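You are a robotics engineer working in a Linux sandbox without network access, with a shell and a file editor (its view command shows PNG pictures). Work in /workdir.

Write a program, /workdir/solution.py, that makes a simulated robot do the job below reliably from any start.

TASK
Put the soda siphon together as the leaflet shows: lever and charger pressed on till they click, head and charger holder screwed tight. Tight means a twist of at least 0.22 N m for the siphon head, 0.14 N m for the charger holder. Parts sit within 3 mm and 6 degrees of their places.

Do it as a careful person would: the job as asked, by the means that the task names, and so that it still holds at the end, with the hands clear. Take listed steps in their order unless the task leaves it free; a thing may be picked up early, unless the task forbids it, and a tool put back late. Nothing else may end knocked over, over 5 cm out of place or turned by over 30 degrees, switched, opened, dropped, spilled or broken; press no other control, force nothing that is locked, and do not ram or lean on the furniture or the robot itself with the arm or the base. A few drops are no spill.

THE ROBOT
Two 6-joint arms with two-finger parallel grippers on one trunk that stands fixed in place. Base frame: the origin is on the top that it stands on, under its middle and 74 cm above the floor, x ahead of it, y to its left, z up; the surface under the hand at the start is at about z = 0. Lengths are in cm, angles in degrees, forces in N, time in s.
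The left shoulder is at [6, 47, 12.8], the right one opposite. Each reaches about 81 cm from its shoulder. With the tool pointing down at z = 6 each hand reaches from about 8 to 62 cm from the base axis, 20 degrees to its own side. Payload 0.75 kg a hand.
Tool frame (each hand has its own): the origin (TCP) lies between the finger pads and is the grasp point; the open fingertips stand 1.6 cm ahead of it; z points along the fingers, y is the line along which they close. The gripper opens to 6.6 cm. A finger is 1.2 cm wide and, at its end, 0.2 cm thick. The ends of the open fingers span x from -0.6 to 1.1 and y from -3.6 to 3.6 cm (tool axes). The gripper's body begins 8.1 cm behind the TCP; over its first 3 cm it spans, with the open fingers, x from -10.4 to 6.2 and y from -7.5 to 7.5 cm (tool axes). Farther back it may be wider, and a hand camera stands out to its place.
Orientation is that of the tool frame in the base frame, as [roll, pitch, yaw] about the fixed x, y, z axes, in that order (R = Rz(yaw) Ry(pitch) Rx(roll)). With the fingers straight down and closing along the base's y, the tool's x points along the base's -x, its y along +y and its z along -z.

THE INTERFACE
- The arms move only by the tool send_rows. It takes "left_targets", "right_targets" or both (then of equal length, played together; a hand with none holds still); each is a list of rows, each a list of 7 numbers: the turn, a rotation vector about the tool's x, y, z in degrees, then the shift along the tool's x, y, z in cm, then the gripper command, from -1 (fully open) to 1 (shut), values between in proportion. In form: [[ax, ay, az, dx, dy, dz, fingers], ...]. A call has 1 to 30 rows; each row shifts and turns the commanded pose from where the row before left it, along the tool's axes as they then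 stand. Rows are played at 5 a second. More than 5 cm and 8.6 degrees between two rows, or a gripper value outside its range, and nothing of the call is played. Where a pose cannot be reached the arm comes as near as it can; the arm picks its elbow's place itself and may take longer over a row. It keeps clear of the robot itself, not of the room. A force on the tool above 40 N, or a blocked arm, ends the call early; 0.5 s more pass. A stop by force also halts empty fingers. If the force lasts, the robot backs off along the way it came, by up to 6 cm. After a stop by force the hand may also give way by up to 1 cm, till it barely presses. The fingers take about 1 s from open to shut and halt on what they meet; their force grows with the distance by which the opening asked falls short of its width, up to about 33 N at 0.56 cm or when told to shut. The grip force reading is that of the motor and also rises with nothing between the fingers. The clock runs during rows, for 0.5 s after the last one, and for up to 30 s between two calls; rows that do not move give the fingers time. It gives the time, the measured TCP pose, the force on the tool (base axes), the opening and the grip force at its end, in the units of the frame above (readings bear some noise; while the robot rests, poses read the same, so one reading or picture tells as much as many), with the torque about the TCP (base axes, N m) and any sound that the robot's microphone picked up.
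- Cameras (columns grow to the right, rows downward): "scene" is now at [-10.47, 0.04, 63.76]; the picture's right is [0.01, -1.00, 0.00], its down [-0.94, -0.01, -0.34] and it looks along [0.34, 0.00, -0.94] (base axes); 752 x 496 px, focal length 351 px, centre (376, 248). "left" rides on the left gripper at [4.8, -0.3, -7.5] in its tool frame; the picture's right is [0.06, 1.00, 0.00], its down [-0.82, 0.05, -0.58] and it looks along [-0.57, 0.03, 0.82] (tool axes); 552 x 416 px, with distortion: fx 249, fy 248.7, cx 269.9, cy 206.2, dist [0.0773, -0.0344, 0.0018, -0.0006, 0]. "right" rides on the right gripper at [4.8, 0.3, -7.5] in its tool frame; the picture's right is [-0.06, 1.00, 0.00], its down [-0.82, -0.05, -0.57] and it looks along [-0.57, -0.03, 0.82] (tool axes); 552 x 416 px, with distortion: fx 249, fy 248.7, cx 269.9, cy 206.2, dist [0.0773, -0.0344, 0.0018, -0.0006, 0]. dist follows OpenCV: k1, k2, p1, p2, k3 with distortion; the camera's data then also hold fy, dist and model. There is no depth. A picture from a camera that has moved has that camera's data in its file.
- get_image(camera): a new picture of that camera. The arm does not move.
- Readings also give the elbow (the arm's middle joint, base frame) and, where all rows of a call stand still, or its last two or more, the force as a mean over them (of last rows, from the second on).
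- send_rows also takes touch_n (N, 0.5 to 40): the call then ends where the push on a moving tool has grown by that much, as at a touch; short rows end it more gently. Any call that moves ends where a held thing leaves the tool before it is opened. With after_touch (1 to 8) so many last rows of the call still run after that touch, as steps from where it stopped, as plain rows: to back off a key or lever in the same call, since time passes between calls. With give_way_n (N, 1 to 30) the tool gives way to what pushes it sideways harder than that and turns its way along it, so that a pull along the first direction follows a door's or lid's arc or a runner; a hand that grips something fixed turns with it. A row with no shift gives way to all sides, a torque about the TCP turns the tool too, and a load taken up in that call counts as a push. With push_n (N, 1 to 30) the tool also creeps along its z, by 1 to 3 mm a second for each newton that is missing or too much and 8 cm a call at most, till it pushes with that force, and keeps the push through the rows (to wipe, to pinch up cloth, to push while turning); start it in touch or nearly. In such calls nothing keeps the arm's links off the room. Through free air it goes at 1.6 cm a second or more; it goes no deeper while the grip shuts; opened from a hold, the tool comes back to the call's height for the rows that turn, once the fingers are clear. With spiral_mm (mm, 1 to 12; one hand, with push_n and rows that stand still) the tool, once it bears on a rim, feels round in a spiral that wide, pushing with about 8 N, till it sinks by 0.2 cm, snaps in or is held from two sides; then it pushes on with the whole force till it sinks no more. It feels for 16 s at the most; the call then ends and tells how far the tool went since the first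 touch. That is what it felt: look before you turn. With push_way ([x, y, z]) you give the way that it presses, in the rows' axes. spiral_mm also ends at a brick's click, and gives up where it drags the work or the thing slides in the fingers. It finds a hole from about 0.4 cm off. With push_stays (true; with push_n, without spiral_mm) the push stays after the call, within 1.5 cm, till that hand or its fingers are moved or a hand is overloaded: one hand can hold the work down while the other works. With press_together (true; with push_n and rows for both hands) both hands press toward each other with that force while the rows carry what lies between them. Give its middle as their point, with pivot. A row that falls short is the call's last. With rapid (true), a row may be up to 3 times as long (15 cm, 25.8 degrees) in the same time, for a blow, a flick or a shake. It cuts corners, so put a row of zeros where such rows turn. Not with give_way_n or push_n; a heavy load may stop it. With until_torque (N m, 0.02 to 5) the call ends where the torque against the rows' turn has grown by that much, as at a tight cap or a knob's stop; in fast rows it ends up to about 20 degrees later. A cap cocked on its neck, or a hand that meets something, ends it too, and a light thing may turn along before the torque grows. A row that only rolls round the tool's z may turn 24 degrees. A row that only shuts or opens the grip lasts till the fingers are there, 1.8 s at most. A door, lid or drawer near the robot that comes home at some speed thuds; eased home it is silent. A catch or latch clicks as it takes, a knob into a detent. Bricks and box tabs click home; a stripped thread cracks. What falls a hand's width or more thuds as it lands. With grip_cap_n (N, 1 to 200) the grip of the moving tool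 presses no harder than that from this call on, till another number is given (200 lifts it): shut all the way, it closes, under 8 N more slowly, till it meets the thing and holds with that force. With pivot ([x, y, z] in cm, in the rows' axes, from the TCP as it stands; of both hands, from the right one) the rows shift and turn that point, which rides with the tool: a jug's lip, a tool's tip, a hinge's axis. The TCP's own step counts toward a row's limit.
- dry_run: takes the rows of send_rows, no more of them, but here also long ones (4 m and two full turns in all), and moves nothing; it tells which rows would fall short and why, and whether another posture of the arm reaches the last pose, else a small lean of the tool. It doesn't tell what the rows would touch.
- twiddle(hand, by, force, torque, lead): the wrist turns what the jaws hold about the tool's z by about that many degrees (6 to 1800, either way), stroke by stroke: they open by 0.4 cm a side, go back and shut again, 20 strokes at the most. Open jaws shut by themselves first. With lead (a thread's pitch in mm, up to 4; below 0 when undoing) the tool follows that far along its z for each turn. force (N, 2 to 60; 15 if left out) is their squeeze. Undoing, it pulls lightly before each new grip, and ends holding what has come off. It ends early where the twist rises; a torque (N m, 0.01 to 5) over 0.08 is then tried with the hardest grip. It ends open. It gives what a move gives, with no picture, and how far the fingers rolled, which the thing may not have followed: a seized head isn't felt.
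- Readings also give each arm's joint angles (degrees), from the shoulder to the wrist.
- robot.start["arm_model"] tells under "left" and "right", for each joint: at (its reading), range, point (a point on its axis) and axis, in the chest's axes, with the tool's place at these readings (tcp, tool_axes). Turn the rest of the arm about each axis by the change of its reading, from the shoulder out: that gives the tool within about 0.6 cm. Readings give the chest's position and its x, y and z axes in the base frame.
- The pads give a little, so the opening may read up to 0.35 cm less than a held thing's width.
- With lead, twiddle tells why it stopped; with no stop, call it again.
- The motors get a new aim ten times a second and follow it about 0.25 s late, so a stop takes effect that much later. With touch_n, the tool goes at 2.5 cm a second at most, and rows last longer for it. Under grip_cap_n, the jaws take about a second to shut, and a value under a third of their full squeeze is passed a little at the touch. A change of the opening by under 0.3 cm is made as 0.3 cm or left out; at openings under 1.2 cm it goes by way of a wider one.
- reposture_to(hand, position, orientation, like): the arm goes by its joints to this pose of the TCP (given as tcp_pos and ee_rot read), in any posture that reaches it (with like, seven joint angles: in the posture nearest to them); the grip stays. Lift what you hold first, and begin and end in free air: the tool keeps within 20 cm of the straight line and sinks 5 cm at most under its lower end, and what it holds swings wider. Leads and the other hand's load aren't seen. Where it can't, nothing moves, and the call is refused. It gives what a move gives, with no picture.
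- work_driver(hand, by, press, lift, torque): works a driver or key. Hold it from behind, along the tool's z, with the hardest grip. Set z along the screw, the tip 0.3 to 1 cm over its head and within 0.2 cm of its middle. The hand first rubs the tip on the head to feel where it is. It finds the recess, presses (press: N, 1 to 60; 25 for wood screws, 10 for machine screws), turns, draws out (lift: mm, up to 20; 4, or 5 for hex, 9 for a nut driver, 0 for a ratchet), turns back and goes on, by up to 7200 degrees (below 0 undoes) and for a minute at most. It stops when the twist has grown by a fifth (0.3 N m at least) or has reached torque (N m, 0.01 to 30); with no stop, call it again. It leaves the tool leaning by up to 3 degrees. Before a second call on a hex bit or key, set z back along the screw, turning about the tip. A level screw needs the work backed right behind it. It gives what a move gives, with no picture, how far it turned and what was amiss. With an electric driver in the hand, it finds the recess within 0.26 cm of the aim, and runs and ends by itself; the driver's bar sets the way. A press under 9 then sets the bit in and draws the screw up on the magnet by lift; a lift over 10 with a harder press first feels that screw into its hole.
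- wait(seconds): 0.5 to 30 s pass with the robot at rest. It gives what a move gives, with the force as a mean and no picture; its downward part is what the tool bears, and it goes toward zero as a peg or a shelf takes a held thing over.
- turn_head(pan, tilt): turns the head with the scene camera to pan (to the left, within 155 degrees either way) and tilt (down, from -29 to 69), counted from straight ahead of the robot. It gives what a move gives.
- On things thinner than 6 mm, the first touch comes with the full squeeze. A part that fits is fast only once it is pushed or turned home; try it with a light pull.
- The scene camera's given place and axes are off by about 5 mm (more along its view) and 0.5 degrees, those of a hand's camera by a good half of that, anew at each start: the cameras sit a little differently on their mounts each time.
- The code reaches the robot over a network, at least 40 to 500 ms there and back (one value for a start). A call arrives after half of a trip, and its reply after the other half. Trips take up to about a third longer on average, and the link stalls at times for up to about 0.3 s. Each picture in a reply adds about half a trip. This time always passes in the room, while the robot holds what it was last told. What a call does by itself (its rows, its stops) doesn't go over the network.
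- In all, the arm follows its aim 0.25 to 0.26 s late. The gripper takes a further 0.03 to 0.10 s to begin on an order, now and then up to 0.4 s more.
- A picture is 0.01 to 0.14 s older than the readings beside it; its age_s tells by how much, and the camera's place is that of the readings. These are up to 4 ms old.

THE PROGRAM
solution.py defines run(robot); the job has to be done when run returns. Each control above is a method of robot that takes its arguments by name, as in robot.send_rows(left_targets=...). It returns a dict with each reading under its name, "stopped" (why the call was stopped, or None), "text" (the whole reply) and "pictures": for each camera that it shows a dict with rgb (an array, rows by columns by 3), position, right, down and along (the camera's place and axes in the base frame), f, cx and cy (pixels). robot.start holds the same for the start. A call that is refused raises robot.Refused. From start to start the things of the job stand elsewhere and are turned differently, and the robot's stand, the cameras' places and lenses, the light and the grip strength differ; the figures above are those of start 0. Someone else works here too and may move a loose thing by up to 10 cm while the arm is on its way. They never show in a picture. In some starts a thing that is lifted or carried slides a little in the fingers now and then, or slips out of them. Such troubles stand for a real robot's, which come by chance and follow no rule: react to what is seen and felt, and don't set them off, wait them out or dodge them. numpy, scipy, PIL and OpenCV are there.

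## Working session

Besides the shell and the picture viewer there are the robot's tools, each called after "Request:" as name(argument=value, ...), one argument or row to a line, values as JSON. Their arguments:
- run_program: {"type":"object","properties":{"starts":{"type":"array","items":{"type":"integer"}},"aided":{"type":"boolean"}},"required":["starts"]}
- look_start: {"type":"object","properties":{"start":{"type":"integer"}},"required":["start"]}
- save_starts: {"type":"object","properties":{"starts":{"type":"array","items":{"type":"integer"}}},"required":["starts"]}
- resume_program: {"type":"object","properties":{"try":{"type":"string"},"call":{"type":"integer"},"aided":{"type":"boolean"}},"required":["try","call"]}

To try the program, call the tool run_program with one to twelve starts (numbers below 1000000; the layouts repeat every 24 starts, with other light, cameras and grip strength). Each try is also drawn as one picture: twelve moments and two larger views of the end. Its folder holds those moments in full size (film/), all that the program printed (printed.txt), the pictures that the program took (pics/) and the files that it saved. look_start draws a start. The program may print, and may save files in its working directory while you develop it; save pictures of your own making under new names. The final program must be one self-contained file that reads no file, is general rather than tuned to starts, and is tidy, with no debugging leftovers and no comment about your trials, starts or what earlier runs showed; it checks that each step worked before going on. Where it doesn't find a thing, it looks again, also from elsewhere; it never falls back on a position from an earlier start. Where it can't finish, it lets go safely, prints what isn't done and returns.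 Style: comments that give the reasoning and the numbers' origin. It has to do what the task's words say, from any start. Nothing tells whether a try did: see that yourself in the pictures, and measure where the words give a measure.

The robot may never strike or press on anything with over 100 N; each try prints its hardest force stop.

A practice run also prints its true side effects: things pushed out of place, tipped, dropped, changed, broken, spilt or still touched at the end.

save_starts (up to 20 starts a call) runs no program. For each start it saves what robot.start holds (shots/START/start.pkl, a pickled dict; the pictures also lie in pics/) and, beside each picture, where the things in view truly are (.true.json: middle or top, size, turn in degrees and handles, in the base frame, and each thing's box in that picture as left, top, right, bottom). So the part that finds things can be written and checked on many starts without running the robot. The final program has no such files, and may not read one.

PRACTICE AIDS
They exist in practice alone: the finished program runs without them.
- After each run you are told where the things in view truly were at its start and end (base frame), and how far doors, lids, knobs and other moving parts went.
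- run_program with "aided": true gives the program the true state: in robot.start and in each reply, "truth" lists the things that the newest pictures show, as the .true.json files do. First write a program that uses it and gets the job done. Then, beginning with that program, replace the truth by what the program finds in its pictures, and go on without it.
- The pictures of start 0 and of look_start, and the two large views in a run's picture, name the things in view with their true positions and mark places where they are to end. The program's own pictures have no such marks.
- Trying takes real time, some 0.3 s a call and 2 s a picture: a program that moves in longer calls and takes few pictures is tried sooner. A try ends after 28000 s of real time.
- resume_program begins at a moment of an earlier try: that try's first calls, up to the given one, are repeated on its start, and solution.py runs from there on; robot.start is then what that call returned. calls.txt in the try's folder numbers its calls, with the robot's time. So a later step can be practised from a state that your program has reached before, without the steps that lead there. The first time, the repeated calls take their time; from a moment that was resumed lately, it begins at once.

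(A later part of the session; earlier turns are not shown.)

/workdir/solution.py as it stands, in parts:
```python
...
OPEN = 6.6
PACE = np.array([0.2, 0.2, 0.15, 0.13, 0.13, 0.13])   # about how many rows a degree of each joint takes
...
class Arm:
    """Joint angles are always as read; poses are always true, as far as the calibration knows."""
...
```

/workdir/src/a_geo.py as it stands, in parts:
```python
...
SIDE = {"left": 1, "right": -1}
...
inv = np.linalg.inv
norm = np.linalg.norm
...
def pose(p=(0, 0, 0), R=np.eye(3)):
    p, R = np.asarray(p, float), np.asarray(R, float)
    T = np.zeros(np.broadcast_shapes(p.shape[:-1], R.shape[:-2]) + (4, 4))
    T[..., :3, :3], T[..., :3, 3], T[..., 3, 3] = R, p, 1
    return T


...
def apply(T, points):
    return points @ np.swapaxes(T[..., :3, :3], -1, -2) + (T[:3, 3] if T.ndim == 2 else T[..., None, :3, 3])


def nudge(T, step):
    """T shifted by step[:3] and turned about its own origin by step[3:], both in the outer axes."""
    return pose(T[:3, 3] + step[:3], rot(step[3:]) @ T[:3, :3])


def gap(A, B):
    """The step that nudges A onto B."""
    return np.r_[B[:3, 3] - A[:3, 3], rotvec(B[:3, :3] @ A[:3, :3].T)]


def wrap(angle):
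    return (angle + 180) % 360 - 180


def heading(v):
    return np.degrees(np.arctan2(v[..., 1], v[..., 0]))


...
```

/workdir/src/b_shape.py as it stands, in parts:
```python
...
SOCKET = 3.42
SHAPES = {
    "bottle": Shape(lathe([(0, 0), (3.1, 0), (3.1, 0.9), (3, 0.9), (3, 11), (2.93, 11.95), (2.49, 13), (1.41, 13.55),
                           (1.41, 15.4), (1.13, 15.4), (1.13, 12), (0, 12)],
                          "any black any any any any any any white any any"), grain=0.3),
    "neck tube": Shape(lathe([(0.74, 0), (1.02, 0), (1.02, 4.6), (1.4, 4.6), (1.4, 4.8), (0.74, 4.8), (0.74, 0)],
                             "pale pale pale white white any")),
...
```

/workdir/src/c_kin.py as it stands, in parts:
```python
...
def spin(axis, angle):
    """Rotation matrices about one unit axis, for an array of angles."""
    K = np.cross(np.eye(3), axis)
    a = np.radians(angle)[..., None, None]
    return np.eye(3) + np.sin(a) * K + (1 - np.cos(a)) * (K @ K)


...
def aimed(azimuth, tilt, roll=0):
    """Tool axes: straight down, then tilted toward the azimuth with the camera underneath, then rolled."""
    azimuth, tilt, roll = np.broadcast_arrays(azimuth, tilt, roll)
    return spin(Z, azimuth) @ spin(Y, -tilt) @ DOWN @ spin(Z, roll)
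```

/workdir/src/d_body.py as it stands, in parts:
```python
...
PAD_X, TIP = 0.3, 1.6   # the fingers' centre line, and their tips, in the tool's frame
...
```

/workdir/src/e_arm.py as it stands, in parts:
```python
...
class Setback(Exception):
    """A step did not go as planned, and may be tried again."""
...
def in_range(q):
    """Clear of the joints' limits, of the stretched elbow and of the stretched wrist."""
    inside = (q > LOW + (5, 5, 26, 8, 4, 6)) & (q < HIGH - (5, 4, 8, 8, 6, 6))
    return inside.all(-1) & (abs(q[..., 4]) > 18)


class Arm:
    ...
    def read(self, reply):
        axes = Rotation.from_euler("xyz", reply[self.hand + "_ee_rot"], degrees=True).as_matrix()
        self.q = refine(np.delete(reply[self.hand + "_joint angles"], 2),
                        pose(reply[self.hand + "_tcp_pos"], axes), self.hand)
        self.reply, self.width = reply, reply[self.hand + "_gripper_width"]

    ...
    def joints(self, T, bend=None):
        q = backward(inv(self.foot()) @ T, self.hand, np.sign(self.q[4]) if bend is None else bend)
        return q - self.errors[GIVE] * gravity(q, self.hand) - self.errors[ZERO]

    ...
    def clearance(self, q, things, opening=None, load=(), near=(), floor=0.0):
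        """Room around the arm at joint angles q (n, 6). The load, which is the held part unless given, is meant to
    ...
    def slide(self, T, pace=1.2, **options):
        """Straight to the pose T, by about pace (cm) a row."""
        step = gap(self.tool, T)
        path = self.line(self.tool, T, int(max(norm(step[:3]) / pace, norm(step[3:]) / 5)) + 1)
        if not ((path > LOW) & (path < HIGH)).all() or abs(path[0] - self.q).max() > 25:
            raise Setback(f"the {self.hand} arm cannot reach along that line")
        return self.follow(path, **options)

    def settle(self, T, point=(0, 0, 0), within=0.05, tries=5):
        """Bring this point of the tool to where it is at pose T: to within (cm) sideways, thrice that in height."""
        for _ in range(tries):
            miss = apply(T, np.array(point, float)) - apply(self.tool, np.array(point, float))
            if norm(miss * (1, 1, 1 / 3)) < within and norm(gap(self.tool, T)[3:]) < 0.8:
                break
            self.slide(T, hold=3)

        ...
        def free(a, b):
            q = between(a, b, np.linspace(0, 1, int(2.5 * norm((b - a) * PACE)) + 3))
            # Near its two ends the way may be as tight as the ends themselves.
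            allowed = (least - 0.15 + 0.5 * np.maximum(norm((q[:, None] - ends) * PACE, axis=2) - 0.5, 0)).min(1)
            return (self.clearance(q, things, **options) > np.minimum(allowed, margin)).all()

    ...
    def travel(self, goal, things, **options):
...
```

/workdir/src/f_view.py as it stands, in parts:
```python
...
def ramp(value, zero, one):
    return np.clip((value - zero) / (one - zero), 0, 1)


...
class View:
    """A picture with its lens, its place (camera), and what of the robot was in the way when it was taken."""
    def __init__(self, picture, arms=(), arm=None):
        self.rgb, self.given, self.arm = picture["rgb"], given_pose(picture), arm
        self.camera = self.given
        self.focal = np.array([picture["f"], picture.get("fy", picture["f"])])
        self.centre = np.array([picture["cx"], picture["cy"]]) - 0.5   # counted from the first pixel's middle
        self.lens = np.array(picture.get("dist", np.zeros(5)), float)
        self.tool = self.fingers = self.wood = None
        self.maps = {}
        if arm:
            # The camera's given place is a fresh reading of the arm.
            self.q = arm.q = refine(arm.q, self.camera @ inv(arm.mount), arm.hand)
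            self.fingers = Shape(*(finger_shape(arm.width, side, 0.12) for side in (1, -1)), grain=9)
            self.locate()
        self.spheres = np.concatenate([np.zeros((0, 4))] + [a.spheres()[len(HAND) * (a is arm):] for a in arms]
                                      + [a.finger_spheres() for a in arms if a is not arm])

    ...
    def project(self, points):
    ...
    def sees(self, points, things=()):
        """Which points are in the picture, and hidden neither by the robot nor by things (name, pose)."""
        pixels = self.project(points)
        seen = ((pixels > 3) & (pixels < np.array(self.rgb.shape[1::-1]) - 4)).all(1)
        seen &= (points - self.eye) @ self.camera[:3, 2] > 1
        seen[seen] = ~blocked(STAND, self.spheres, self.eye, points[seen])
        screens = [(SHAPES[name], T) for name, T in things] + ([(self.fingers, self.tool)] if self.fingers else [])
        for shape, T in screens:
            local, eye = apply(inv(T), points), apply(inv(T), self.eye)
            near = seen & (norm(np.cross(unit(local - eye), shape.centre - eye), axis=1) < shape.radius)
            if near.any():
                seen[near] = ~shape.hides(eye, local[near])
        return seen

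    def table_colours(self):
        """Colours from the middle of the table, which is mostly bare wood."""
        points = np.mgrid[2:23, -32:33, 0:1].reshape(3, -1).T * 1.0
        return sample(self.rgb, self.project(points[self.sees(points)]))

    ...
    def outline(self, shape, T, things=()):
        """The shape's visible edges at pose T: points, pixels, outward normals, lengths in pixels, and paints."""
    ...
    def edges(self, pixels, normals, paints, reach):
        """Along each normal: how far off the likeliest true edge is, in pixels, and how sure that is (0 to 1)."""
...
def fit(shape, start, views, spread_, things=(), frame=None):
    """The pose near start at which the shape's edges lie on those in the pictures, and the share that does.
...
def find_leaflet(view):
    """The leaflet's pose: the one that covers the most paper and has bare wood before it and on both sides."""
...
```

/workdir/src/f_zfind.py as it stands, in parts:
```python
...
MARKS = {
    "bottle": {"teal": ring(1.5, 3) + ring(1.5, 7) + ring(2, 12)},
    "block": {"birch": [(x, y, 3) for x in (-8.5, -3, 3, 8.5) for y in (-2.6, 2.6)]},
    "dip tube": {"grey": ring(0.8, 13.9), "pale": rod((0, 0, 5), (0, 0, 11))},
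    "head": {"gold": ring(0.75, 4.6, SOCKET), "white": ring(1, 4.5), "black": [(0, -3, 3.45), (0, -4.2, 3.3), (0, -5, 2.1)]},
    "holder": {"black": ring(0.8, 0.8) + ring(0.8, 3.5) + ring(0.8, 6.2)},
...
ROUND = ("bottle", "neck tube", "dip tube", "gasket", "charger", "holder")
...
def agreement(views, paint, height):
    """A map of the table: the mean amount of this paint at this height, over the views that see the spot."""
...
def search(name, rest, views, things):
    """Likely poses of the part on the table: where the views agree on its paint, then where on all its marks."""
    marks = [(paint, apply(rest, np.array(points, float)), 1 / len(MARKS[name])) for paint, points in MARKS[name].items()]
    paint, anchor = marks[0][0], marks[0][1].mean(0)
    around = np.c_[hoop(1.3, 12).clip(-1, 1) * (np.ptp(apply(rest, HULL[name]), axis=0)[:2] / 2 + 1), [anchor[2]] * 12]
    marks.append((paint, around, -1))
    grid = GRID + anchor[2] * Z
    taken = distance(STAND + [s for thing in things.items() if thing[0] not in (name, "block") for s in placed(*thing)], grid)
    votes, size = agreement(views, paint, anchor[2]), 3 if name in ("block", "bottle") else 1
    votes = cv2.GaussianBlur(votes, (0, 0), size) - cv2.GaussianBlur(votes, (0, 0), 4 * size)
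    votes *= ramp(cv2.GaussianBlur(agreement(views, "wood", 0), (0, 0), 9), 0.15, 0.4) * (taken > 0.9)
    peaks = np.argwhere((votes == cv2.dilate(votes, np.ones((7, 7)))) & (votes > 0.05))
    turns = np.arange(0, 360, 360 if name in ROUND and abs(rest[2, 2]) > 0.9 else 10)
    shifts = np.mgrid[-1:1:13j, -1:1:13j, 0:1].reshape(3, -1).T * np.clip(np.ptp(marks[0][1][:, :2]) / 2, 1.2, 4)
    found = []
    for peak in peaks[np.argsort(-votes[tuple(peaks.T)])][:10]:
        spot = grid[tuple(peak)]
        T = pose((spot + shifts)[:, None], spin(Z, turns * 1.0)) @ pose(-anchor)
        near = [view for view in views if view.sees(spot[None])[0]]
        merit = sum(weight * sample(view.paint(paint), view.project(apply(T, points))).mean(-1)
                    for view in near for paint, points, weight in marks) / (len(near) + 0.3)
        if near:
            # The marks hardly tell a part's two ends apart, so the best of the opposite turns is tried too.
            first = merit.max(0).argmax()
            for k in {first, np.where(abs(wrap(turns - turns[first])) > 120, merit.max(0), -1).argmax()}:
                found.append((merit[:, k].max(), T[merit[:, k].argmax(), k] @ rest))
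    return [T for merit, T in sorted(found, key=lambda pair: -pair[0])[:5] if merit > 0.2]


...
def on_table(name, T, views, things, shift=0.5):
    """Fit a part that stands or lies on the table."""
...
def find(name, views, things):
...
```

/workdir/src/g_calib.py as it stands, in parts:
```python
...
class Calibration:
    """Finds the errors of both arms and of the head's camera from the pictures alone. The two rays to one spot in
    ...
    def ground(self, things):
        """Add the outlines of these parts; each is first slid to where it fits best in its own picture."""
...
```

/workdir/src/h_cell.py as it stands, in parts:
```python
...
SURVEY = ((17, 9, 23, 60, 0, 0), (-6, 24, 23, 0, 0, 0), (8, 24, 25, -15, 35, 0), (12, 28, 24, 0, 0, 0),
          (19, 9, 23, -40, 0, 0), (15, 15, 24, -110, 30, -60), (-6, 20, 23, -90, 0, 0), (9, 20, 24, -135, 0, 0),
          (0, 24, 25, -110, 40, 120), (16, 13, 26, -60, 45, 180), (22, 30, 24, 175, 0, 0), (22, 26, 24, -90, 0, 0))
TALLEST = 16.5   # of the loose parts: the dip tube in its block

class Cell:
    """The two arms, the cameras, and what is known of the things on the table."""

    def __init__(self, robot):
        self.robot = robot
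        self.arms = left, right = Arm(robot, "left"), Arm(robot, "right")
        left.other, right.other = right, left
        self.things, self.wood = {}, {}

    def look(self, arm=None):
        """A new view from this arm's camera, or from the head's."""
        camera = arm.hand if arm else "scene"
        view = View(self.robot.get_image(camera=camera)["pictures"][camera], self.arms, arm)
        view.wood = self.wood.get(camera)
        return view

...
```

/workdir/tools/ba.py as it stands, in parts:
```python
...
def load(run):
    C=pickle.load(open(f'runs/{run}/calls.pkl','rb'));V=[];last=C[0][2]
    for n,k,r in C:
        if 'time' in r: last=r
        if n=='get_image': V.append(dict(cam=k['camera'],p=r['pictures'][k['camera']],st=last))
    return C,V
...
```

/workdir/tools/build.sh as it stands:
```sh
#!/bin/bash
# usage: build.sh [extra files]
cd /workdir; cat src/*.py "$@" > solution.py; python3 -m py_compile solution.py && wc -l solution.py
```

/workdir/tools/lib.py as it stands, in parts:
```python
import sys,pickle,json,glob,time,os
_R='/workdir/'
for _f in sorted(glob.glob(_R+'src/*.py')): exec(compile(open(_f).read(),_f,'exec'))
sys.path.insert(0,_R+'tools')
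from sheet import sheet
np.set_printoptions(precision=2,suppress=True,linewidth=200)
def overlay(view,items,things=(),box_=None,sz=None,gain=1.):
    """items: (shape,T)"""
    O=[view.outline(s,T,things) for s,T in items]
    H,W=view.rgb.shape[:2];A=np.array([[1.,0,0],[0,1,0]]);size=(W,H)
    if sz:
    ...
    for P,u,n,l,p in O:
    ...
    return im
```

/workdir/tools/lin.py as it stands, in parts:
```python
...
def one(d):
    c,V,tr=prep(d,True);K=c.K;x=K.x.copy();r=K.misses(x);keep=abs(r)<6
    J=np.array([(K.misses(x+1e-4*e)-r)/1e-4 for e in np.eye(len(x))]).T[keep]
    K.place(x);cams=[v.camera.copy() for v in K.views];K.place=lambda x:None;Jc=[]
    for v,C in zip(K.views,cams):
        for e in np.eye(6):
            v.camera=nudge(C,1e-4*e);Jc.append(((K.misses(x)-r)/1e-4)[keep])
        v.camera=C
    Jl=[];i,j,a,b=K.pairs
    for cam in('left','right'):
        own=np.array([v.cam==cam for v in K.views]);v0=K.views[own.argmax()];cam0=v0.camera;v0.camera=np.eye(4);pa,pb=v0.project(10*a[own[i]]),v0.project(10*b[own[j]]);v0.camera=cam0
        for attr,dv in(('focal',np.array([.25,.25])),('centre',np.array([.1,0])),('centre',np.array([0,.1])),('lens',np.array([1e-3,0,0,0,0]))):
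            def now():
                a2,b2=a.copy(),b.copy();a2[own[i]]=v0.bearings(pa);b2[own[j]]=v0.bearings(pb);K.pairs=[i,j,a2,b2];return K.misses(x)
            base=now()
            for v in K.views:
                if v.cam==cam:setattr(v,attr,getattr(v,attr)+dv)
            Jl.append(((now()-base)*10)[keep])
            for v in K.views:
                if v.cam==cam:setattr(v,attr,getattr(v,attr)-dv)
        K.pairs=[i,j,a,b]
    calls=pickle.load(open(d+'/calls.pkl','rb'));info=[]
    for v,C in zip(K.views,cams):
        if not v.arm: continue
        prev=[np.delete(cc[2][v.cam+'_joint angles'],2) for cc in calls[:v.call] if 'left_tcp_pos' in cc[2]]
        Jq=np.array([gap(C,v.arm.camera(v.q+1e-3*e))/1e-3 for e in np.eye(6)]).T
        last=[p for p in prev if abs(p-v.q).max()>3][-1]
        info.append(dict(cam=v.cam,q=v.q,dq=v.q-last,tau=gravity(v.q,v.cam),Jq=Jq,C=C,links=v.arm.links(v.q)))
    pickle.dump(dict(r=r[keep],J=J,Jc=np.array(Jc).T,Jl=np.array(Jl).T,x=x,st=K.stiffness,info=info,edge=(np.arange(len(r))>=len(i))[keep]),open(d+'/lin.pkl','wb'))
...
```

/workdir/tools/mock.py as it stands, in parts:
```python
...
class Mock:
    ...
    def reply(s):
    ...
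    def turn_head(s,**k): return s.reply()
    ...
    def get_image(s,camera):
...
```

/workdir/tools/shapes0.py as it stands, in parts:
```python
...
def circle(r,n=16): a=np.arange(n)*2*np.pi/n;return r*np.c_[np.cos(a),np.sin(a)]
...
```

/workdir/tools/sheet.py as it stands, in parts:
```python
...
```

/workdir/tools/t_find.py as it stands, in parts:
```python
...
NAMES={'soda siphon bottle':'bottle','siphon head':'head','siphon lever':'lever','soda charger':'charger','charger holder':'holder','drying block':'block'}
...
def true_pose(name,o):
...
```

```bash
cd /workdir; git init -q 2>/dev/null; mv src/f_zfind.py src/g_find.py; mv src/g_calib.py src/h_calib.py; mv src/h_cell.py src/j_cell.py; sed -i 's/f_zfind/g_find/' tools/*.py
cat > src/i_grasp.py <<'E'


# ---------------------------------------------------------------- grasps

# Where the pads take each part (in its frame), how far the tips reach past that point, the lowest they may go, the
# width there, and the squeeze (N). The tubes and the gasket are light and may give, so they are held gently.
Grip = namedtuple("Grip", "point depth floor width force")
GRIPS = {
    "bottle": Grip((0, 0, 14.5), 0.7, 13.6, 2.82, 200),
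    "neck tube": Grip((0, 0, 4.7), 0.5, 0, 2.8, 12),
    "dip tube": Grip((0, 0, 14.7), 0.8, 13.95, 0.96, 20),
    "gasket": Grip((0, 0, 0.45), 0.5, 0, 2.68, 8),
    "head": Grip((-0.14, 0.14, 2.2), 0.4, 0, 4.1, 200),   # a little away from both the socket and the spout
    "lever": Grip((0, 0, 0.8), 0.8, 0, 1.57, 200),
    "charger": Grip((0, 0, 4.2), 0.8, 0, 1.76, 200),
    "holder": Grip((0, 0, 4.6), 0.9, 0, 2.68, 200),
}
BACK = 5.5   # from this far back along the fingers, the hand camera has a good view of what is to be taken


def spins(T, step=15):
    return T @ pose(R=spin(Z, np.arange(0.0, 360, step)))


def grasps(name, T):
    """Tool poses that take the part at T with the fingers closing level, at all tilts."""
    grip, upright = GRIPS[name], abs(T[2, 2]) > 0.7
    way = {"head": (-1, 1, 0), "lever": Y}.get(name, Z)
    ways = np.arange(0, 360, 15) if name in ROUND and upright else heading(T[:3, :3] @ way) + np.array([0, 180])
    azimuth, tilt = np.reshape(np.meshgrid(ways, np.arange(-60, 61, 7.5)), (2, -1))
    point, floor = apply(T, np.array(grip.point)), T[2, 3] + grip.floor if T[2, 2] > 0.7 else 0
    room = point[2] - floor - 0.13 - 0.5 * abs(np.sin(np.radians(tilt)))   # a tilted tip dips its corner
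    depth = np.minimum(grip.depth, room / np.cos(np.radians(tilt)))
    tools = pose(point, aimed(azimuth, tilt)) @ pose((depth - TIP)[:, None] * Z - PAD_X * X)
    return tools[depth > 0.08]


def tilt_of(tools):
    """Positive with the camera underneath."""
    return np.degrees(np.arctan2(-tools[..., 2, 0], -tools[..., 2, 2]))


def postures(arm, ways, things, least=0.35, **options):
    """For each way (a few tool poses on a straight line): the joint angles at its start and a cost, which is
    infinite unless all of it is in reach and free. Cheap means: much room, and the joints far from their ends."""
    starts, costs = np.zeros((len(ways), 6)), np.full(len(ways), np.inf)
    for bend in (1, -1):
        q = arm.joints(ways, bend)
        k = np.nonzero(in_range(q).all(1) & (np.ptp(q, axis=1).max(1) < 60))[0]
        if len(k):
            q = q[k]
            room = arm.clearance(q.reshape(-1, 6), things, **options).reshape(len(k), -1).min(1)
            cost = 1 / np.clip(room, 0.05, 3) + (ramp(q[..., 2], 55, 28) + 2 * ramp(abs(q[..., 4]), 45, 18) + ramp(q[..., 4], 105, 120)
                                                 + abs(q[..., 3]) / 150 + ramp(abs(q[..., 5]), 120, 170)).max(1) + 0.5 * (bend < 0)
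            better = (room > least) & (cost < costs[k])
            starts[k[better]], costs[k[better]] = q[better, 0], cost[better]
    return starts, costs


def from_behind(tools, back=BACK):
    return tools[:, None] @ pose(np.outer((-back, -back / 2, 0), Z))


def from_above(tools, high, low=0.0):
    return pose(np.outer((high, (high + low) / 2, low), Z)) @ tools[:, None]


def without(things, *names):
    return {name: T for name, T in things.items() if name not in names}
E
sed -i '1i from collections import namedtuple\n' src/a_geo.py
cat > /tmp/t.py <<'E'
import sys;sys.path.insert(0,'/workdir/tools')
from t_find import *
from mock import Mock
def layout(s):
    m=Mock(pickle.load(open(f'shots/{s}/start.pkl','rb')));c=Cell(m)
    scene=c.look();scene.wood=np.median(scene.table_colours(),0);c.things['leaflet'],sh=find_leaflet(scene)
    for o in json.load(open(f'shots/{s}/pics/000_scene.true.json'))['things']+EXTRA.get(s%24,[]):
        n=NAMES.get(o['name'],o['name'])
        if n!='leaflet': c.things[n]=true_pose(n,o)
    if 'block' not in c.things:
        o=[o for o in json.load(open(f'shots/{s}/pics/000_scene.true.json'))['things'] if o['name']=='dip tube'][0];c.things['block']=true_pose('block',o)
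    for a in c.arms:
        side=SIDE[a.hand];a.q=a.joints(pose((27, 44 * side, 29), aimed(-20 * side, 0)), 1)
    return c
EXTRA={18:[dict(name='lever',centre=[-8.9,1,.9],yaw=-145)]}
if __name__=='__main__':
  for s in range(24):
    c=layout(s);out=f'{s:2d}'
    for n,g in GRIPS.items():
        if n not in c.things: out+=f' {n} missing';continue
        tl=grasps(n,c.things[n]);out+=' |'+n[:4]
        for a in c.arms:
            q,cost=postures(a,from_behind(tl),without(c.things,n),opening=min(g.width+1.6,6.6),near=('table',))
            t=tilt_of(tl)[cost<99];out+=' '+(f'{t[abs(t).argmin()]:3.0f}' if len(t) else '  -')
    print(out)
E
cp /tmp/t.py tools/t_plan.py; python3 tools/t_plan.py
```

```text
 0 |bott -45  -0 |neck  -0 -23 |dip   -0 -53 |gask  -0  -0 |head  -7  -7 |leve   -  -7 |char  -0   - |hold  -0  -0
 1 |bott  -0  -7 |neck  -0  -7 |dip   -0   - |gask  -0   - |head  -0  -0 |leve   -  -0 |char  -0   - |hold   7  -0
 2 |bott  -0  -0 |neck  -0  -7 |dip   -0 -53 |gask  -0   - |head  -0  -7 |leve   7  -0 |char  -0   - |hold   -  -0
 3 |bott  -0 -60 |neck  -0 -38 |dip   -0 -53 |gask -15 -15 |head -15  -0 |leve   -  -0 |char  -0  -0 |hold  -0  -0
 4 |bott -45  -0 |neck  -0  -0 |dip   -0 -38 |gask  -0   - |head  -0  -0 |leve   -  53 |char  -0  53 |hold   -  -0
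 5 |bott  -0  -0 |neck  -0 -38 |dip   -0 -53 |gask  -0 -23 |head  38  -0 |leve   -  -0 |char   - -23 |hold   -  -0
 6 |bott  -0  -0 |neck  -0   - |dip   -0 -30 |gask  -0  23 |head  -0  -0 |leve   -  -0 |char   -  15 |hold -38  -0
 7 |bott -15  -0 |neck  -0 -38 |dip   -0 -38 |gask  -0  -7 |head  -0  -0 |leve  -0  -0 |char  -0   - |hold   -  -0
 8 |bott -15  -0 |neck  -0 -45 |dip   -0 -38 |gask  -0  -0 |head   -  -0 |leve  -0  -0 |char  -0   - |hold   -  -0
 9 |bott  -0 -45 |neck   -  -0 |dip  -38  -0 |gask -30  -0 |head  -0   - |leve  -0   - |char  -0  -0 |hold -23 -23
10 |bott -38  -0 |neck  -0 -23 |dip   -0 -38 |gask  -0   - |head  -0  -0 |leve  -0  -0 |char  -0   - |hold  -0  -0
11 |bott  -0  -0 |neck  -0   - |dip   -0 -30 |gask  -0  15 |head  23  -0 |leve -15  -0 |char  -0   - |hold  -0  -0
12 |bott  -0  -0 |neck  -0 -23 |dip   -0 -23 |gask  -0 -23 |head  15  -0 |leve   -  -0 |char  -0  -0 |hold   -  -0
13 |bott  -0  -0 |neck  -0  45 |dip   -0 -53 |gask  -0  -0 |head -38  -0 |leve   7   7 |char  -0 -15 |hold   -  -0
14 |bott -15  -0 |neck  -0 -45 |dip   -0 -23 |gask  -0 -23 |head  -0  -0 |leve   -  -0 |char   -  -0 |hold   -  -0
15 |bott  -0 -15 |neck  -0  -0 |dip  -38  -0 |gask  -7  -7 |head  -0   - |leve  -0  -7 |char   -   - |hold  -0   -
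16 |bott -23  -0 |neck  -0 -45 |dip   -0 -53 |gask  -0   - |head   -  -0 |leve  -0  -0 |char  -7   - |hold  -7  -7
17 |bott -53  -0 |neck  -0 -38 |dip   -0 -30 |gask  -0  -0 |head  -0  -0 |leve  30  -0 |char  23  -0 |hold -23  -0
18 |bott  -0 -60 |neck  -0  -0 |dip   -0 -30 |gask -30  -0 |head   -  -0 |leve  -7   - |char  -0  -0 |hold   -  -0
19 |bott  -0   - |neck  -0  -0 |dip   -0 -53 |gask  -0 -30 |head   -  -0 |leve  -0  -0 |char  -7   - |hold   -  -0
20 |bott -30  -0 |neck  -0 -23 |dip   -0 -30 |gask  -0   - |head  -0  -0 |leve   -  -7 |char  -0  -0 |hold  45  -0
21 |bott  -7  -0 |neck  -0 -23 |dip   -0  45 |gask  -0   - |head   -  -0 |leve   - -23 |char  -7   - |hold  -0  -0
22 |bott -23  -0 |neck  -0 -15 |dip   -0 -60 |gask  -0   - |head   -  -0 |leve  -0  -0 |char  -0   - |hold  -0  -0
23 |bott   -  -0 |neck  -0  53 |dip   -0 -23 |gask  -0  -7 |head  -0  -0 |leve   -  -0 |char -30  -0 |hold  -0  -0
```

```bash
cd /workdir; python3 - <<'E'
s=open('src/j_cell.py').read()
a=s.index("class Cell")
s=s[:a]+'''SURE = 0.3       # a part counts as seen when this share of its outline lies on edges; the right pose gives 0.5 to 0.9


class Cell:
    """The two arms, the cameras, and what is known of the things on the table."""

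    def __init__(self, robot):
        self.robot = robot
        self.arms = left, right = Arm(robot, "left"), Arm(robot, "right")
        left.other, right.other = right, left
        self.things, self.wood, self.head_error = {}, {}, np.zeros(6)
        self.fitted = []   # the parts that are on the bottle

    def look(self, arm=None):
        """A new view from this arm's camera, or from the head's."""
        camera = arm.hand if arm else "scene"
        view = View(self.robot.get_image(camera=camera)["pictures"][camera], self.arms, arm)
        view.wood = self.wood.get(camera)
        view.camera = view.camera if arm else nudge(view.given, self.head_error)
        return view

    def park(self, arm, **options):
        side = SIDE[arm.hand]
        q = arm.joints(pose((27, 44 * side, 29), aimed(-20 * side, 0)), 1)
        if abs(q - arm.q).max() > 3:
            arm.travel(q, self.things, **options)

    def tour(self, arm):
        side, views = SIDE[arm.hand], []
        for x, y, z, azimuth, tilt, roll in SURVEY:
            q = arm.joints(pose((x, side * y, z), aimed(side * azimuth, tilt, side * roll)), 1)
            if in_range(q) and arm.clearance(q[None], self.things, floor=TALLEST)[0] > 2:
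                arm.travel(q, self.things, floor=TALLEST)
                views.append(self.look(arm))
        self.park(arm, floor=TALLEST)
        return views

    def survey(self):
        self.robot.turn_head(pan=0, tilt=69)
        scene = self.look()
        scene.wood = self.wood["scene"] = np.median(scene.table_colours(), 0)
        self.things["leaflet"], share = find_leaflet(scene)
        self.park(self.arms[1], floor=TALLEST)
        views = []
        for arm in self.arms:
            own = self.tour(arm)
            self.wood[arm.hand] = np.median(np.concatenate([view.table_colours() for view in own]), 0)
            for view in own:
                view.wood = self.wood[arm.hand]
            views += own
        views.append(self.look())
        calibration = Calibration(self.arms, views)
        for name in MARKS:
            self.relocate(name, views)
        calibration.ground(self.things)
        self.head_error = calibration.head
        self.things["leaflet"], share = find_leaflet(views[-1])
        for name in MARKS:
            if not self.confirm(name, views):
                self.relocate(name, views)
        self.wooden = cv2.blur(agreement(views, "wood", 0), (9, 9))

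    def update(self, name, T):
        """Take note of a part's pose. The bottle and the parts on it move as one."""
        if name in self.things and name in self.fitted + ["bottle"]:
            step = T @ inv(self.things[name])
            self.things.update({part: step @ self.things[part] for part in self.fitted + ["bottle"]})
        self.things[name] = T

    def confirm(self, name, views, shift=0.4):
        """Whether the part is seen about where it is thought to be; if so, its pose is made more exact."""
        T, share = on_table(name, self.things[name], views, self.things, shift) if name in self.things else (None, 0)
        note("confirm", name, share, T is not None and gap(self.things[name], T))
        if share > SURE:
            self.update(name, T)
        return share > SURE

    def relocate(self, name, views):
        T, share = find(name, views, self.things)
        note("find", name, share, T is not None and T[:3, 3])
        if share > SURE:
            self.update(name, T)
        return share > SURE
'''
open('src/j_cell.py','w').write(s)
s=open('src/g_find.py').read()
s=s.replace("thing[0] not in (name, \"block\")","thing[0] not in (name, \"block\")")
open('src/g_find.py','w').write(s)
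E
cat > src/k_hand.py <<'E'


# ---------------------------------------------------------------- taking and putting

def opening_for(name):
    return min(GRIPS[name].width + 1.6, OPEN)


class Handler(Cell):
    def places(self, arm, name, load, goals, rise):
        """Joint angles and costs for bringing the part, held like this, straight down onto each goal."""
        return postures(arm, from_above(goals @ inv(load), rise, 0.7), without(self.things, name), 0.2,
                        opening=GRIPS[name].width + 0.8, load=(name, load), near=["table", "bottle"] + self.fitted)

    def plan(self, name, arms, goals, rise, liking):
        """The cheapest grasp that serves both to take the part and to put it on one of the goals:
        cost, arm, the part's pose in the tool's frame, joint angles before the grasp."""
        T, best = self.things[name], (np.inf, None, None, None)
        tools = grasps(name, T)
        loads = inv(tools) @ T
        for arm in arms:
            starts, costs = postures(arm, from_behind(tools), without(self.things, name),
                                     opening=opening_for(name), load=None, near=["table"])
            costs, known = costs + liking(loads), {}
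            for k in np.argsort(costs):
                if costs[k] < best[0]:
                    key = tuple(loads[k, :3, 2].round(2)) if name in ROUND else k   # a round part's turn is all one
                    if key not in known:
                        known[key] = self.places(arm, name, loads[k], goals, rise)[1].min()
                    if costs[k] + known[key] < best[0]:
                        best = costs[k] + known[key], arm, loads[k], starts[k]
        return best

    def take(self, name, arm, load, start):
        grip, views = GRIPS[name], []
        arm.opening = opening_for(name)
        arm.travel(start, self.things)
        for back in (2.2, 0):
            views.append(self.look(arm))
            if not self.confirm(name, views):
                raise Setback(f"the {name} is not where it was")
            arm.slide(self.things[name] @ inv(load) @ pose(-back * Z))
        arm.settle(self.things[name] @ inv(load), within=0.08, tries=3)
        load = inv(arm.tool) @ self.things[name]
        load[1, 3] -= apply(load, np.array(grip.point))[1]   # the fingers centre it
        arm.grip(0, grip_cap_n=grip.force)
        note("grip", name, arm.width, arm.reply[arm.hand + "_grasp_force"])
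        if abs(arm.width - grip.width + 0.15) > 0.4:
            raise Setback(f"the fingers missed the {name}")
        arm.load = name, load
        lifted = self.things.pop(name)
        arm.slide(pose((3.8 if name == "dip tube" else 2) * Z) @ arm.tool, 0.8)
        self.in_hand(arm, self.look(arm))

    def in_hand(self, arm, view):
        """Measure how the part sits in the fingers. It can only have slid or swung between the pads."""
        name, load = arm.load
        frame = view.tool @ pose((PAD_X, 0, TIP - GRIPS[name].depth))
        T, share = fit(SHAPES[name], view.tool @ load, [view], (0.1, 0.04, 0.1, 0.7, 2, 0.7), frame=frame)
        note("in hand", name, share, gap(inv(frame) @ view.tool @ load, inv(frame) @ T))
        show(view, name, T)
        if share > SURE:
            arm.load = name, inv(view.tool) @ T

    def release(self, arm, spare=0.8):
        name, load = arm.load
        self.things[name], arm.load = arm.tool @ load, None
        arm.grip(min(GRIPS[name].width + spare, OPEN), grip_cap_n=200)

    def withdraw(self, arm, back=BACK):
        arm.slide(arm.tool @ pose(-back * Z))

    def carry(self, arm, goals, rise):
        """Bring the held part over the best of the goals, and tell which that is."""
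        name, load = arm.load
        starts, costs = self.places(arm, name, load, goals, rise)
        k = (costs + 0.03 * norm((starts - arm.q) * PACE, axis=1)).argmin()
        if costs[k] == np.inf:
            raise Setback(f"the {name} cannot be put down the way it is held")
        arm.travel(starts[k], self.things)
        return goals[k]

    def put(self, arm, goals):
        """Set the held part down on the table."""
        name, goal = arm.load[0], self.carry(arm, goals, 2.5)
        self.in_hand(arm, self.look(arm))
        arm.slide(pose(0.5 * Z) @ goal @ inv(arm.load[1]))
        arm.slide(pose(-0.1 * Z) @ goal @ inv(arm.load[1]), 0.2, learn=0)
        self.release(arm, 1.6)
        self.things[name] = goal
        self.withdraw(arm)
        if not self.confirm(name, [self.look(arm)]):
            raise Setback(f"the {name} does not stand where it was put")
E
cat > src/l_job.py <<'E'


# ---------------------------------------------------------------- the job

# Each step: the part that it goes on, where it ends in that part's frame, and how far above that it first meets it.
Step = namedtuple("Step", "base seat entry")
STEPS = {
    "neck tube": Step("bottle", (0, 0, 10.8), 4.6),
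    "dip tube": Step("neck tube", (0, 0, -8.95), 13.75),
    "gasket": Step("dip tube", (0, 0, 13.95), 1.35),
    "head": Step("gasket", (0, 0, -1.8), 3.2),
    "lever": Step("head", (0, 0, 4.6), 0.9),
    "charger": Step("head", (SOCKET, 0, 3.6), 1.1),
    "holder": Step("charger", (0, 0, 0), 6.5),
}


def leaning(best):
    """A cost for holding a part with the tool leaning otherwise than by this angle from the part's axis."""
    def cost(loads):
        tilt = np.degrees(np.arctan2(-loads[:, 0, 2], -loads[:, 2, 2]))
        return (wrap(tilt - best) / 25) ** 2
    return cost


class Job(Handler):
    def goals(self, name):
        T = self.things[STEPS[name].base] @ pose(STEPS[name].seat)
        return T[None] if name == "lever" else spins(T)

    def sight(self, arm, name, views, spread_):
        """Measure the part that the held one goes on."""
        base = STEPS[name].base
        things = list(without(self.things, base).items()) + [(name, views[-1].tool @ arm.load[1])]

    def line_up(self, arm, name):
        """Bring the held part just over its place, measure both, and give the part's pose when it is home."""
        step, views = STEPS[name], []
        goal = self.carry(arm, self.goals(name), step.entry + 2.5)
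        home = inv(self.things[step.base]) @ goal
        for aside, high in ((2.5, 2.5), (-2.5, 2.5), (0, 1.2)):
            arm.slide(pose((step.entry + high) * Z) @ self.things[step.base] @ home @ inv(arm.load[1]) @ pose(aside * Y))
            views.append(self.look(arm))
            self.in_hand(arm, views[-1])
            views[-1].held = [(SHAPES[name], views[-1].tool @ arm.load[1])]
            T, share = fit(SHAPES[step.base], self.things[step.base], views,
                           (0.25, 0.25, 0.1, 0.01, 0.01, 0.01 if step.base in ROUND else 4),
                           list(without(self.things, step.base).items()))
            note("target", step.base, share, gap(self.things[step.base], T))
            show(views[-1], step.base, T, list(without(self.things, step.base).items()))
            if share < SURE:
                raise Setback(f"the {step.base} is not where it was")
            self.update(step.base, T)
        return self.things[step.base] @ home

    def lower(self, arm, goal, start, end, **options):
        """Straighten the part at height start over its goal, lower it to height end, and tell where it has got to."""
        tool = goal @ inv(arm.load[1])
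        arm.slide(pose(start * Z) @ tool, 0.4)
        arm.settle(pose(start * Z) @ tool, arm.load[1][:3, 3])
        note("hover", gap(goal, arm.tool @ arm.load[1]))
        arm.slide(pose(end * Z) @ tool, 0.35, learn=0, **options)
        note("down", gap(goal, arm.tool @ arm.load[1]), arm.reply["stopped"], arm.reply[arm.hand + "_force"])
        return (arm.tool @ arm.load[1] - goal)[2, 3]

    def drop_in(self, name, end):
        cost, arm, load, start = self.plan(name, self.arms, self.goals(name), STEPS[name].entry + 2.5, leaning(0))
        note("plan", name, cost, arm.hand, start, load[:3, 2])
        self.park(arm.other)
        self.take(name, arm, load, start)
        goal = self.line_up(arm, name)
        self.lower(arm, goal, STEPS[name].entry + 0.4, end)
        show(self.look(arm), name, arm.tool @ arm.load[1])
        self.release(arm)
        self.things[name] = goal
        self.fitted.append(name)
        self.withdraw(arm, 4)
        view = self.look(arm)
        self.confirm(name, [view])
        show(view, name, self.things[name], list(without(self.things, name).items()))

    def move_bottle(self, spot):
        goals = spins(pose(spot))
        cost, arm, load, start = self.plan("bottle", self.arms, goals, 2.5, leaning(0))
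        note("plan", cost, arm.hand, start)
        self.take("bottle", arm, load, start)
        self.put(arm, goals)
E
python3 - <<'E'
s=open('/workdir/src/f_view.py').read()
s=s.replace('''        self.tool = self.fingers = self.wood = None
        self.maps = {}
''','''        self.tool = self.fingers = self.wood = None
        self.maps, self.held = {}, []   # held: shape and pose of a part in the fingers, which hides what is behind it
''').replace('''[(SHAPES[name], T) for name, T in things] + ([(self.fingers, self.tool)] if self.fingers else [])''','''[(SHAPES[name], T) for name, T in things] + self.held + [(self.fingers, self.tool)] * bool(self.arm)''')
open('/workdir/src/f_view.py','w').write(s)
s=open('/workdir/src/l_job.py').read()
a=s.index("    def sight(");b=s.index("    def line_up")
open('/workdir/src/l_job.py','w').write(s[:a]+s[b:])
E
cat > exp/dev.py <<'E'


import pickle, os, traceback
np.set_printoptions(precision=2, suppress=True, linewidth=200)
LOG, SHOWN, REC = [], [], []


def note(*a):
    LOG.append(f"{len(REC[0].calls) + REC[0].base - 1 if REC else 0:3d} " + " ".join(f"{x:.2f}" if isinstance(x, float) else str(x) for x in a))


def show(view, name, T, things=(), sz=240):
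    shape = SHAPES[name]
    held, view.held = view.held, [h for h in view.held if h[0] is not shape]
    P, u, n, l, p = view.outline(shape, T, things)
    view.held = held
    H, W = view.rgb.shape[:2]
    w = u if len(u) > 5 and name != "bottle" else view.project(apply(T, shape.mid[shape.mid[:, 2] > shape.mid[:, 2].max() - 3]))
    lo, hi = np.clip(w.min(0), 0, [W, H]), np.clip(w.max(0), 0, [W, H])
    c, k = (lo + hi) / 2, sz / ((hi - lo).max() * 1.3 + 30)
    A = np.array([[k, 0, sz / 2 - k * c[0]], [0, k, sz / 2 - k * c[1]]])
    im = cv2.warpAffine(view.rgb[..., ::-1], A, (sz, sz), flags=cv2.INTER_CUBIC)
    if len(u):
        off, sure = view.edges(u, n, p, 1.5)
        for q, g in zip(u @ A[:, :2].T + A[:, 2], sure * ramp(abs(off), 1.6, .6)):
            cv2.circle(im, tuple((q * 16).astype(int)), 12, (0, 255, 0) if g > .4 else (255, 0, 255), -1, cv2.LINE_AA, 4)
    label = f"{len(REC[0].calls) + REC[0].base - 1 if REC else 0} {name}"
    cv2.putText(im, label, (3, 13), 0, 0.45, (0, 0, 0), 3); cv2.putText(im, label, (3, 13), 0, 0.45, (0, 255, 255), 1)
    SHOWN.append(im)


class Rec:
    def __init__(s, robot):
        s._r = robot; s.start = robot.start; s.Refused = robot.Refused; s.calls = [('start', {}, robot.start)]; s.base = 0; REC[:] = [s]

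    def __getattr__(s, n):
        f = getattr(s._r, n)
        def g(**k):
            r = f(**k); s.calls.append((n, k, r))
            if "heard" in r.get("text", "") or "sound" in r.get("text", ""):
                note("SOUND", [l for l in r["text"].split("\n") if "heard" in l or "sound" in l])
            return r
        return g

    def dump(s):
        pickle.dump(s.calls, open('calls.pkl', 'wb'))
        open('log.txt', 'w').write("\n".join(LOG) + "\n")
        for k in range(0, len(SHOWN), 32):
            ims = SHOWN[k:k + 32]
            ims += [ims[0] * 0] * (-len(ims) % 8)
            cv2.imwrite(f'shown{k // 32}.png', np.concatenate([np.concatenate(ims[j:j + 8], 1) for j in range(0, len(ims), 8)]))


def save(job, tag):
    n = len(REC[0].calls) + REC[0].base - 1
    note("SAVE", tag)
    state = {k: v for k, v in job.__dict__.items() if k not in ("robot", "arms")}
    state = {k: ("ARM", v.hand) if isinstance(v, Arm) else v for k, v in state.items()}
    pickle.dump((n, state, [{k: v for k, v in a.__dict__.items() if k not in ("robot", "other")} for a in job.arms]), open(f"state_{tag}.pkl", "wb"))


def load(robot, path):
    n, state, arms = pickle.load(open(path, "rb"))
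    job = Job.__new__(Job)
    job.robot, job.arms = robot, tuple(Arm.__new__(Arm) for _ in arms)
    for a, d, o in zip(job.arms, arms, job.arms[::-1]):
        a.__dict__.update(d, robot=robot, other=o)
    job.__dict__.update({k: job.arms[v[1] == "right"] if isinstance(v, tuple) and len(v) == 2 and isinstance(v[0], str) and v[0] == "ARM" else v for k, v in state.items()})
    robot.base = n
    return job


def run(robot):
    robot = Rec(robot)
    try:
        main(robot)
    except Exception:
        note(traceback.format_exc())
        print(traceback.format_exc()[-400:])
    finally:
        robot.dump()
E
cat > exp/m1.py <<'E'


def main(robot):
    job = Job(robot)
    job.survey()
    save(job, "survey")
    if norm(job.things["bottle"][:2, 3] - (17, 0)) > 6:
        job.move_bottle((21, -3, 0))
    save(job, "bottle")
    for name, end in (("neck tube", 0.6), ("dip tube", 0.15), ("gasket", 0.2)):
        job.drop_in(name, end)
        save(job, name[:3])
E
sed -i "s#^sys.path.insert(0,_R+'tools')#def note(*a):pass\ndef show(*a,**k):pass\nsys.path.insert(0,_R+'tools')#" tools/lib.py
tools/build.sh exp/dev.py exp/m1.py
```

```text
1484 solution.py
```

Request:
run_program(
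  starts=[5,0],
)

```text
start 5: the program ran to its end; ended at 270 s after 133 calls; force stops 0; side effects: none; picture: runs/013_start5/film.png
truly, at the start (base frame, cm): soda siphon bottle middle [16.9, 3.2, 7.7], turned -120.0 degrees; neck tube middle [3.2, 24.8, 2.4], turned 27.0 degrees; dip tube middle [14.2, 25.0, 8.2], turned -98.0 degrees; gasket middle [3.6, 19.0, 0.4], turned -81.0 degrees; siphon head middle [12.6, -17.3, 2.8], turned -172.0 degrees; siphon lever middle [4.9, -31.0, 0.9], turned 4.0 degrees; soda charger middle [8.3, -7.4, 0.9], turned 52.0 degrees; charger holder middle [-2.5, -22.6, 1.4], turned 94.0 degrees; leaflet middle [38.1, -4.0, 13.3], turned -87.0 degrees; drying block middle [14.2, 25.0, 1.5], turned -98.0 degrees; leaflet middle [60.1, 1.0, 13.3], turned 90.0 degrees
truly, at the end (base frame, cm): soda siphon bottle middle [16.9, 3.2, 7.7], turned -120.0 degrees; dip tube middle [16.7, 3.1, 9.6], turned -96.0 degrees; gasket middle [16.7, 3.1, 16.3], turned -68.0 degrees; siphon head middle [12.6, -17.3, 2.8], turned -172.0 degrees; siphon lever middle [4.9, -31.0, 0.9], turned 4.0 degrees; soda charger middle [8.3, -7.4, 0.9], turned 52.0 degrees; charger holder middle [-2.5, -22.6, 1.4], turned 94.0 degrees; leaflet middle [38.1, -4.0, 13.3], turned -87.0 degrees; drying block middle [14.2, 25.0, 1.5], turned -98.0 degrees

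start 0: the program ran to its end; ended at 212 s after 109 calls; force stops 0; side effects: siphon dip is still touched; picture: runs/013_start0/film.png
truly, at the start (base frame, cm): soda siphon bottle middle [13.5, -25.1, 7.7], turned -128.0 degrees; neck tube middle [-3.1, 17.4, 2.4], turned 15.0 degrees; dip tube middle [13.0, 26.0, 8.2], turned -90.0 degrees; gasket middle [11.2, 7.7, 0.4], turned 19.0 degrees; siphon head middle [10.7, -7.2, 2.8], turned 72.0 degrees; siphon lever middle [-9.0, -7.1, 0.9], turned 155.0 degrees; soda charger middle [21.5, 22.4, 0.9], turned -135.0 degrees; charger holder middle [20.2, 6.7, 1.4], turned -153.0 degrees; leaflet middle [38.7, -4.9, 13.3], turned -88.0 degrees; drying block middle [13.0, 26.0, 1.5], turned -90.0 degrees; leaflet middle [60.1, 1.0, 13.3], turned 90.0 degrees
truly, at the end (base frame, cm): soda siphon bottle middle [20.7, -3.2, 7.7], turned -128.0 degrees; neck tube middle [20.7, -3.1, 13.2], turned -43.0 degrees; dip tube middle [21.1, -0.6, 25.8], turned -167.0 degrees; gasket middle [11.2, 7.7, 0.4], turned 19.0 degrees; siphon head middle [10.7, -7.2, 2.8], turned 72.0 degrees; siphon lever middle [-9.0, -7.1, 0.9], turned 155.0 degrees; soda charger middle [21.5, 22.4, 0.9], turned -135.0 degrees; charger holder middle [20.2, 6.7, 1.4], turned -153.0 degrees; leaflet middle [38.7, -4.9, 13.3], turned -88.0 degrees; drying block middle [13.0, 26.0, 1.5], turned -90.0 degrees
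File "solution.py", line 1467, in run
    main(robot)
    ~~~~^^^^^^^
  File "solution.py", line 1483, in main
    job.drop_in(name, end)
    ~~~~~~~~~~~^^^^^^^^^^^
  File "solution.py", line 1375, in drop_in
    goal = self.line_up(arm, name)
  File "solution.py", line 1356, in line_up
    raise Setback(f"the {step.base} is not where it was")
<run_path>.Setback: the neck tube is not where it was
```

```bash
cd /workdir; grep -v "^ 54" runs/013_start5/log.txt | cut -c1-150; echo; grep -v "^ 54" runs/013_start0/log.txt | cut -c1-150 | head -40; python3 tools/sheet.py view/s.png 1 1 runs/013_start5/shown0.png runs/013_start0/shown0.png
```

```text
 57 confirm neck tube 0.92 [ 0.06 -0.07 -0.11 -0.   -0.   -0.  ]
 59 confirm neck tube 0.91 [ 0.02 -0.01  0.01 -0.   -0.   -0.  ]
 62 grip neck tube 2.65 0.10
 64 in hand neck tube 0.84 [-0.    0.06 -0.02 -0.13 -0.71  0.  ]
 67 in hand neck tube 0.57 [-0.02  0.03  0.05 -0.34 -0.03 -0.  ]
 67 target bottle 0.62 [-0.06  0.    0.12  0.    0.   -0.  ]
 69 in hand neck tube 0.51 [ 0.01 -0.03  0.03  0.37  0.24  0.  ]
 69 target bottle 0.61 [-0.   -0.02 -0.05  0.    0.    0.  ]
 71 in hand neck tube 0.59 [ 0.01 -0.01 -0.02  0.14  0.09 -0.01]
 71 target bottle 0.61 [-0.   -0.01  0.01  0.    0.    0.  ]
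 72 hover [-0.01  0.02  5.   -0.07 -0.23  0.23]
 73 down [ 0.   -0.01  0.25  0.36  0.27 -0.24] None [1.8, -5.6, 9.8]
 77 confirm neck tube 0.76 [-0.01 -0.04 -0.12 -0.    0.    0.  ]
 77 SAVE nec
 77 plan dip tube 1.92 left [ 64.08 -35.34 124.73   1.68  80.54 -12.16] [-0.26 -0.   -0.97]
 79 confirm dip tube 0.72 [ 0.05  0.01 -0.01 -0.    0.   -0.  ]
 81 confirm dip tube 0.76 [-0.01 -0.01 -0.01 -0.   -0.    0.  ]
 83 grip dip tube 0.88 17.60
 85 in hand dip tube 0.87 [-0.03  0.19  0.05 -0.53 -0.04  0.09]
 88 in hand dip tube 0.78 [ 0.08 -0.03 -0.06  0.15  0.26 -0.1 ]
 88 target neck tube 0.80 [ 0.01  0.04  0.01 -0.   -0.    0.  ]
 90 in hand dip tube 0.80 [-0.06  0.01  0.03 -0.1  -0.2  -0.01]
 90 target neck tube 0.83 [-0.01  0.   -0.   -0.   -0.    0.  ]
 92 in hand dip tube 0.76 [-0.01  0.    0.03 -0.03 -0.01 -0.03]
 92 target neck tube 0.84 [ 0.    0.01  0.02 -0.   -0.    0.  ]
 98 hover [-0.04 -0.09 13.99 -0.04  0.11  0.05]
100 down [ 0.05  0.08  0.09  0.15 -0.02 -0.11] None [-0.9, 0.0, 3.9]
104 confirm dip tube 0.67 [-0.05  0.01 -0.02 -0.   -0.    0.  ]
104 SAVE dip
104 plan gasket 1.61 left [ 91.95  -6.06 128.43  -1.02  62.37  76.12] [-0. -0. -1.]
106 confirm gasket 0.89 [ 0.03 -0.08  0.04 -0.    0.   -0.  ]
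108 confirm gasket 0.90 [-0.01  0.    0.04 -0.    0.   -0.  ]
113 grip gasket 2.62 4.60
115 in hand gasket 0.89 [-0.08  0.05  0.22  0.05 -0.37 -0.01]
118 in hand gasket 0.90 [-0.03  0.01  0.05  0.06 -0.59 -0.  ]
118 target dip tube 0.56 [ 0.08 -0.02 -0.05  0.    0.   -0.  ]
120 in hand gasket 0.90 [-0.    0.    0.01 -0.07  0.07 -0.  ]
120 target dip tube 0.56 [-0.03  0.03  0.09  0.    0.    0.  ]
122 in hand gasket 0.84 [ 0.01  0.   -0.01 -0.02  0.16 -0.  ]
122 target dip tube 0.60 [-0.01  0.   -0.    0.    0.    0.  ]
128 hover [ 0.02  0.01  1.55  0.17 -0.15 -0.11]
129 down [-0.1  -0.05  0.57 -0.51 -0.03 -0.02] None [6.5, -18.1, 4.6]
133 confirm gasket 0.81 [-0.1  -0.07  0.05  0.    0.   -0.  ]
133 SAVE gas

 57 confirm bottle 0.72 [ 0.09  0.01  0.2   0.    0.   -0.  ]
 59 confirm bottle 0.69 [-0.   -0.   -0.04  0.    0.   -0.  ]
 61 grip bottle 2.94 32.80
 63 in hand bottle 0.42 [ 0.1  -0.06  0.05  0.16 -0.03 -0.01]
 65 in hand bottle 0.45 [ 0.   -0.01 -0.02  0.01 -0.07 -0.02]
 70 confirm bottle 0.65 [ 0.    0.01  0.23 -0.    0.   -0.  ]
 70 SAVE bottle
 70 plan neck tube 4.82 right [ 90.15  44.98  49.6   20.86  66.73 -49.04] [-0.5  -0.   -0.87]
 72 confirm neck tube 0.67 [-0.02  0.04 -0.13  0.    0.    0.  ]
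 74 confirm neck tube 0.69 [-0.06  0.07 -0.08  0.    0.    0.  ]
 76 grip neck tube 2.73 2.60
 78 in hand neck tube 0.75 [ 0.03 -0.02 -0.06  0.1  -2.13 -0.01]
 81 in hand neck tube 0.76 [ 0.01  0.   -0.04  0.   -0.19  0.06]
 81 target bottle 0.81 [-0.17 -0.14  0.04  0.   -0.    0.  ]
 83 in hand neck tube 0.58 [-0.01  0.03  0.03 -0.19  0.12  0.17]
 83 target bottle 0.76 [ 0.08  0.08 -0.16  0.   -0.    0.  ]
 85 in hand neck tube 0.62 [-0.   -0.02 -0.    0.27 -0.06 -0.07]
 85 target bottle 0.76 [-0.   -0.01  0.    0.   -0.    0.  ]
 91 hover [-0.05  0.03  4.92 -0.1   0.09  0.27]
 92 down [ 0.    0.07  0.64  0.02 -0.    0.3 ] None [1.3, 3.7, 11.2]
 96 confirm neck tube 0.67 [-0.05 -0.   -0.05  0.    0.    0.  ]
 96 SAVE nec
 96 plan dip tube 7.04 right [ 88.62  37.66  55.48 -19.67  38.09  24.2 ] [-0.79  0.   -0.61]
 98 confirm dip tube 0.59 [-0.05 -0.27  0.05  0.    0.    0.  ]
100 confirm dip tube 0.58 [ 0.   -0.03  0.    0.    0.    0.  ]
104 grip dip tube 0.86 20.10
106 in hand dip tube 0.53 [ 0.19  0.12 -0.02 -0.29  0.24  0.35]
109 in hand dip tube 0.23 [-0.25 -0.    0.32  0.01 -1.44 -0.08]
109 target neck tube 0.00 [0. 0. 0. 0. 0. 0.]
109 Traceback (most recent call last):
  File "solution.py", line 1467, in run
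    main(robot)
    ~~~~^^^^^^^
  File "solution.py", line 1483, in main
    job.drop_in(name, end)
    ~~~~~~~~~~~^^^^^^^^^^^
  File "solution.py", line 1375, in drop_in
    goal = self.line_up(arm, name)
  File "solution.py", line 1356, in line_up
    raise Setback(f"the {step.base} is not where it was")
```

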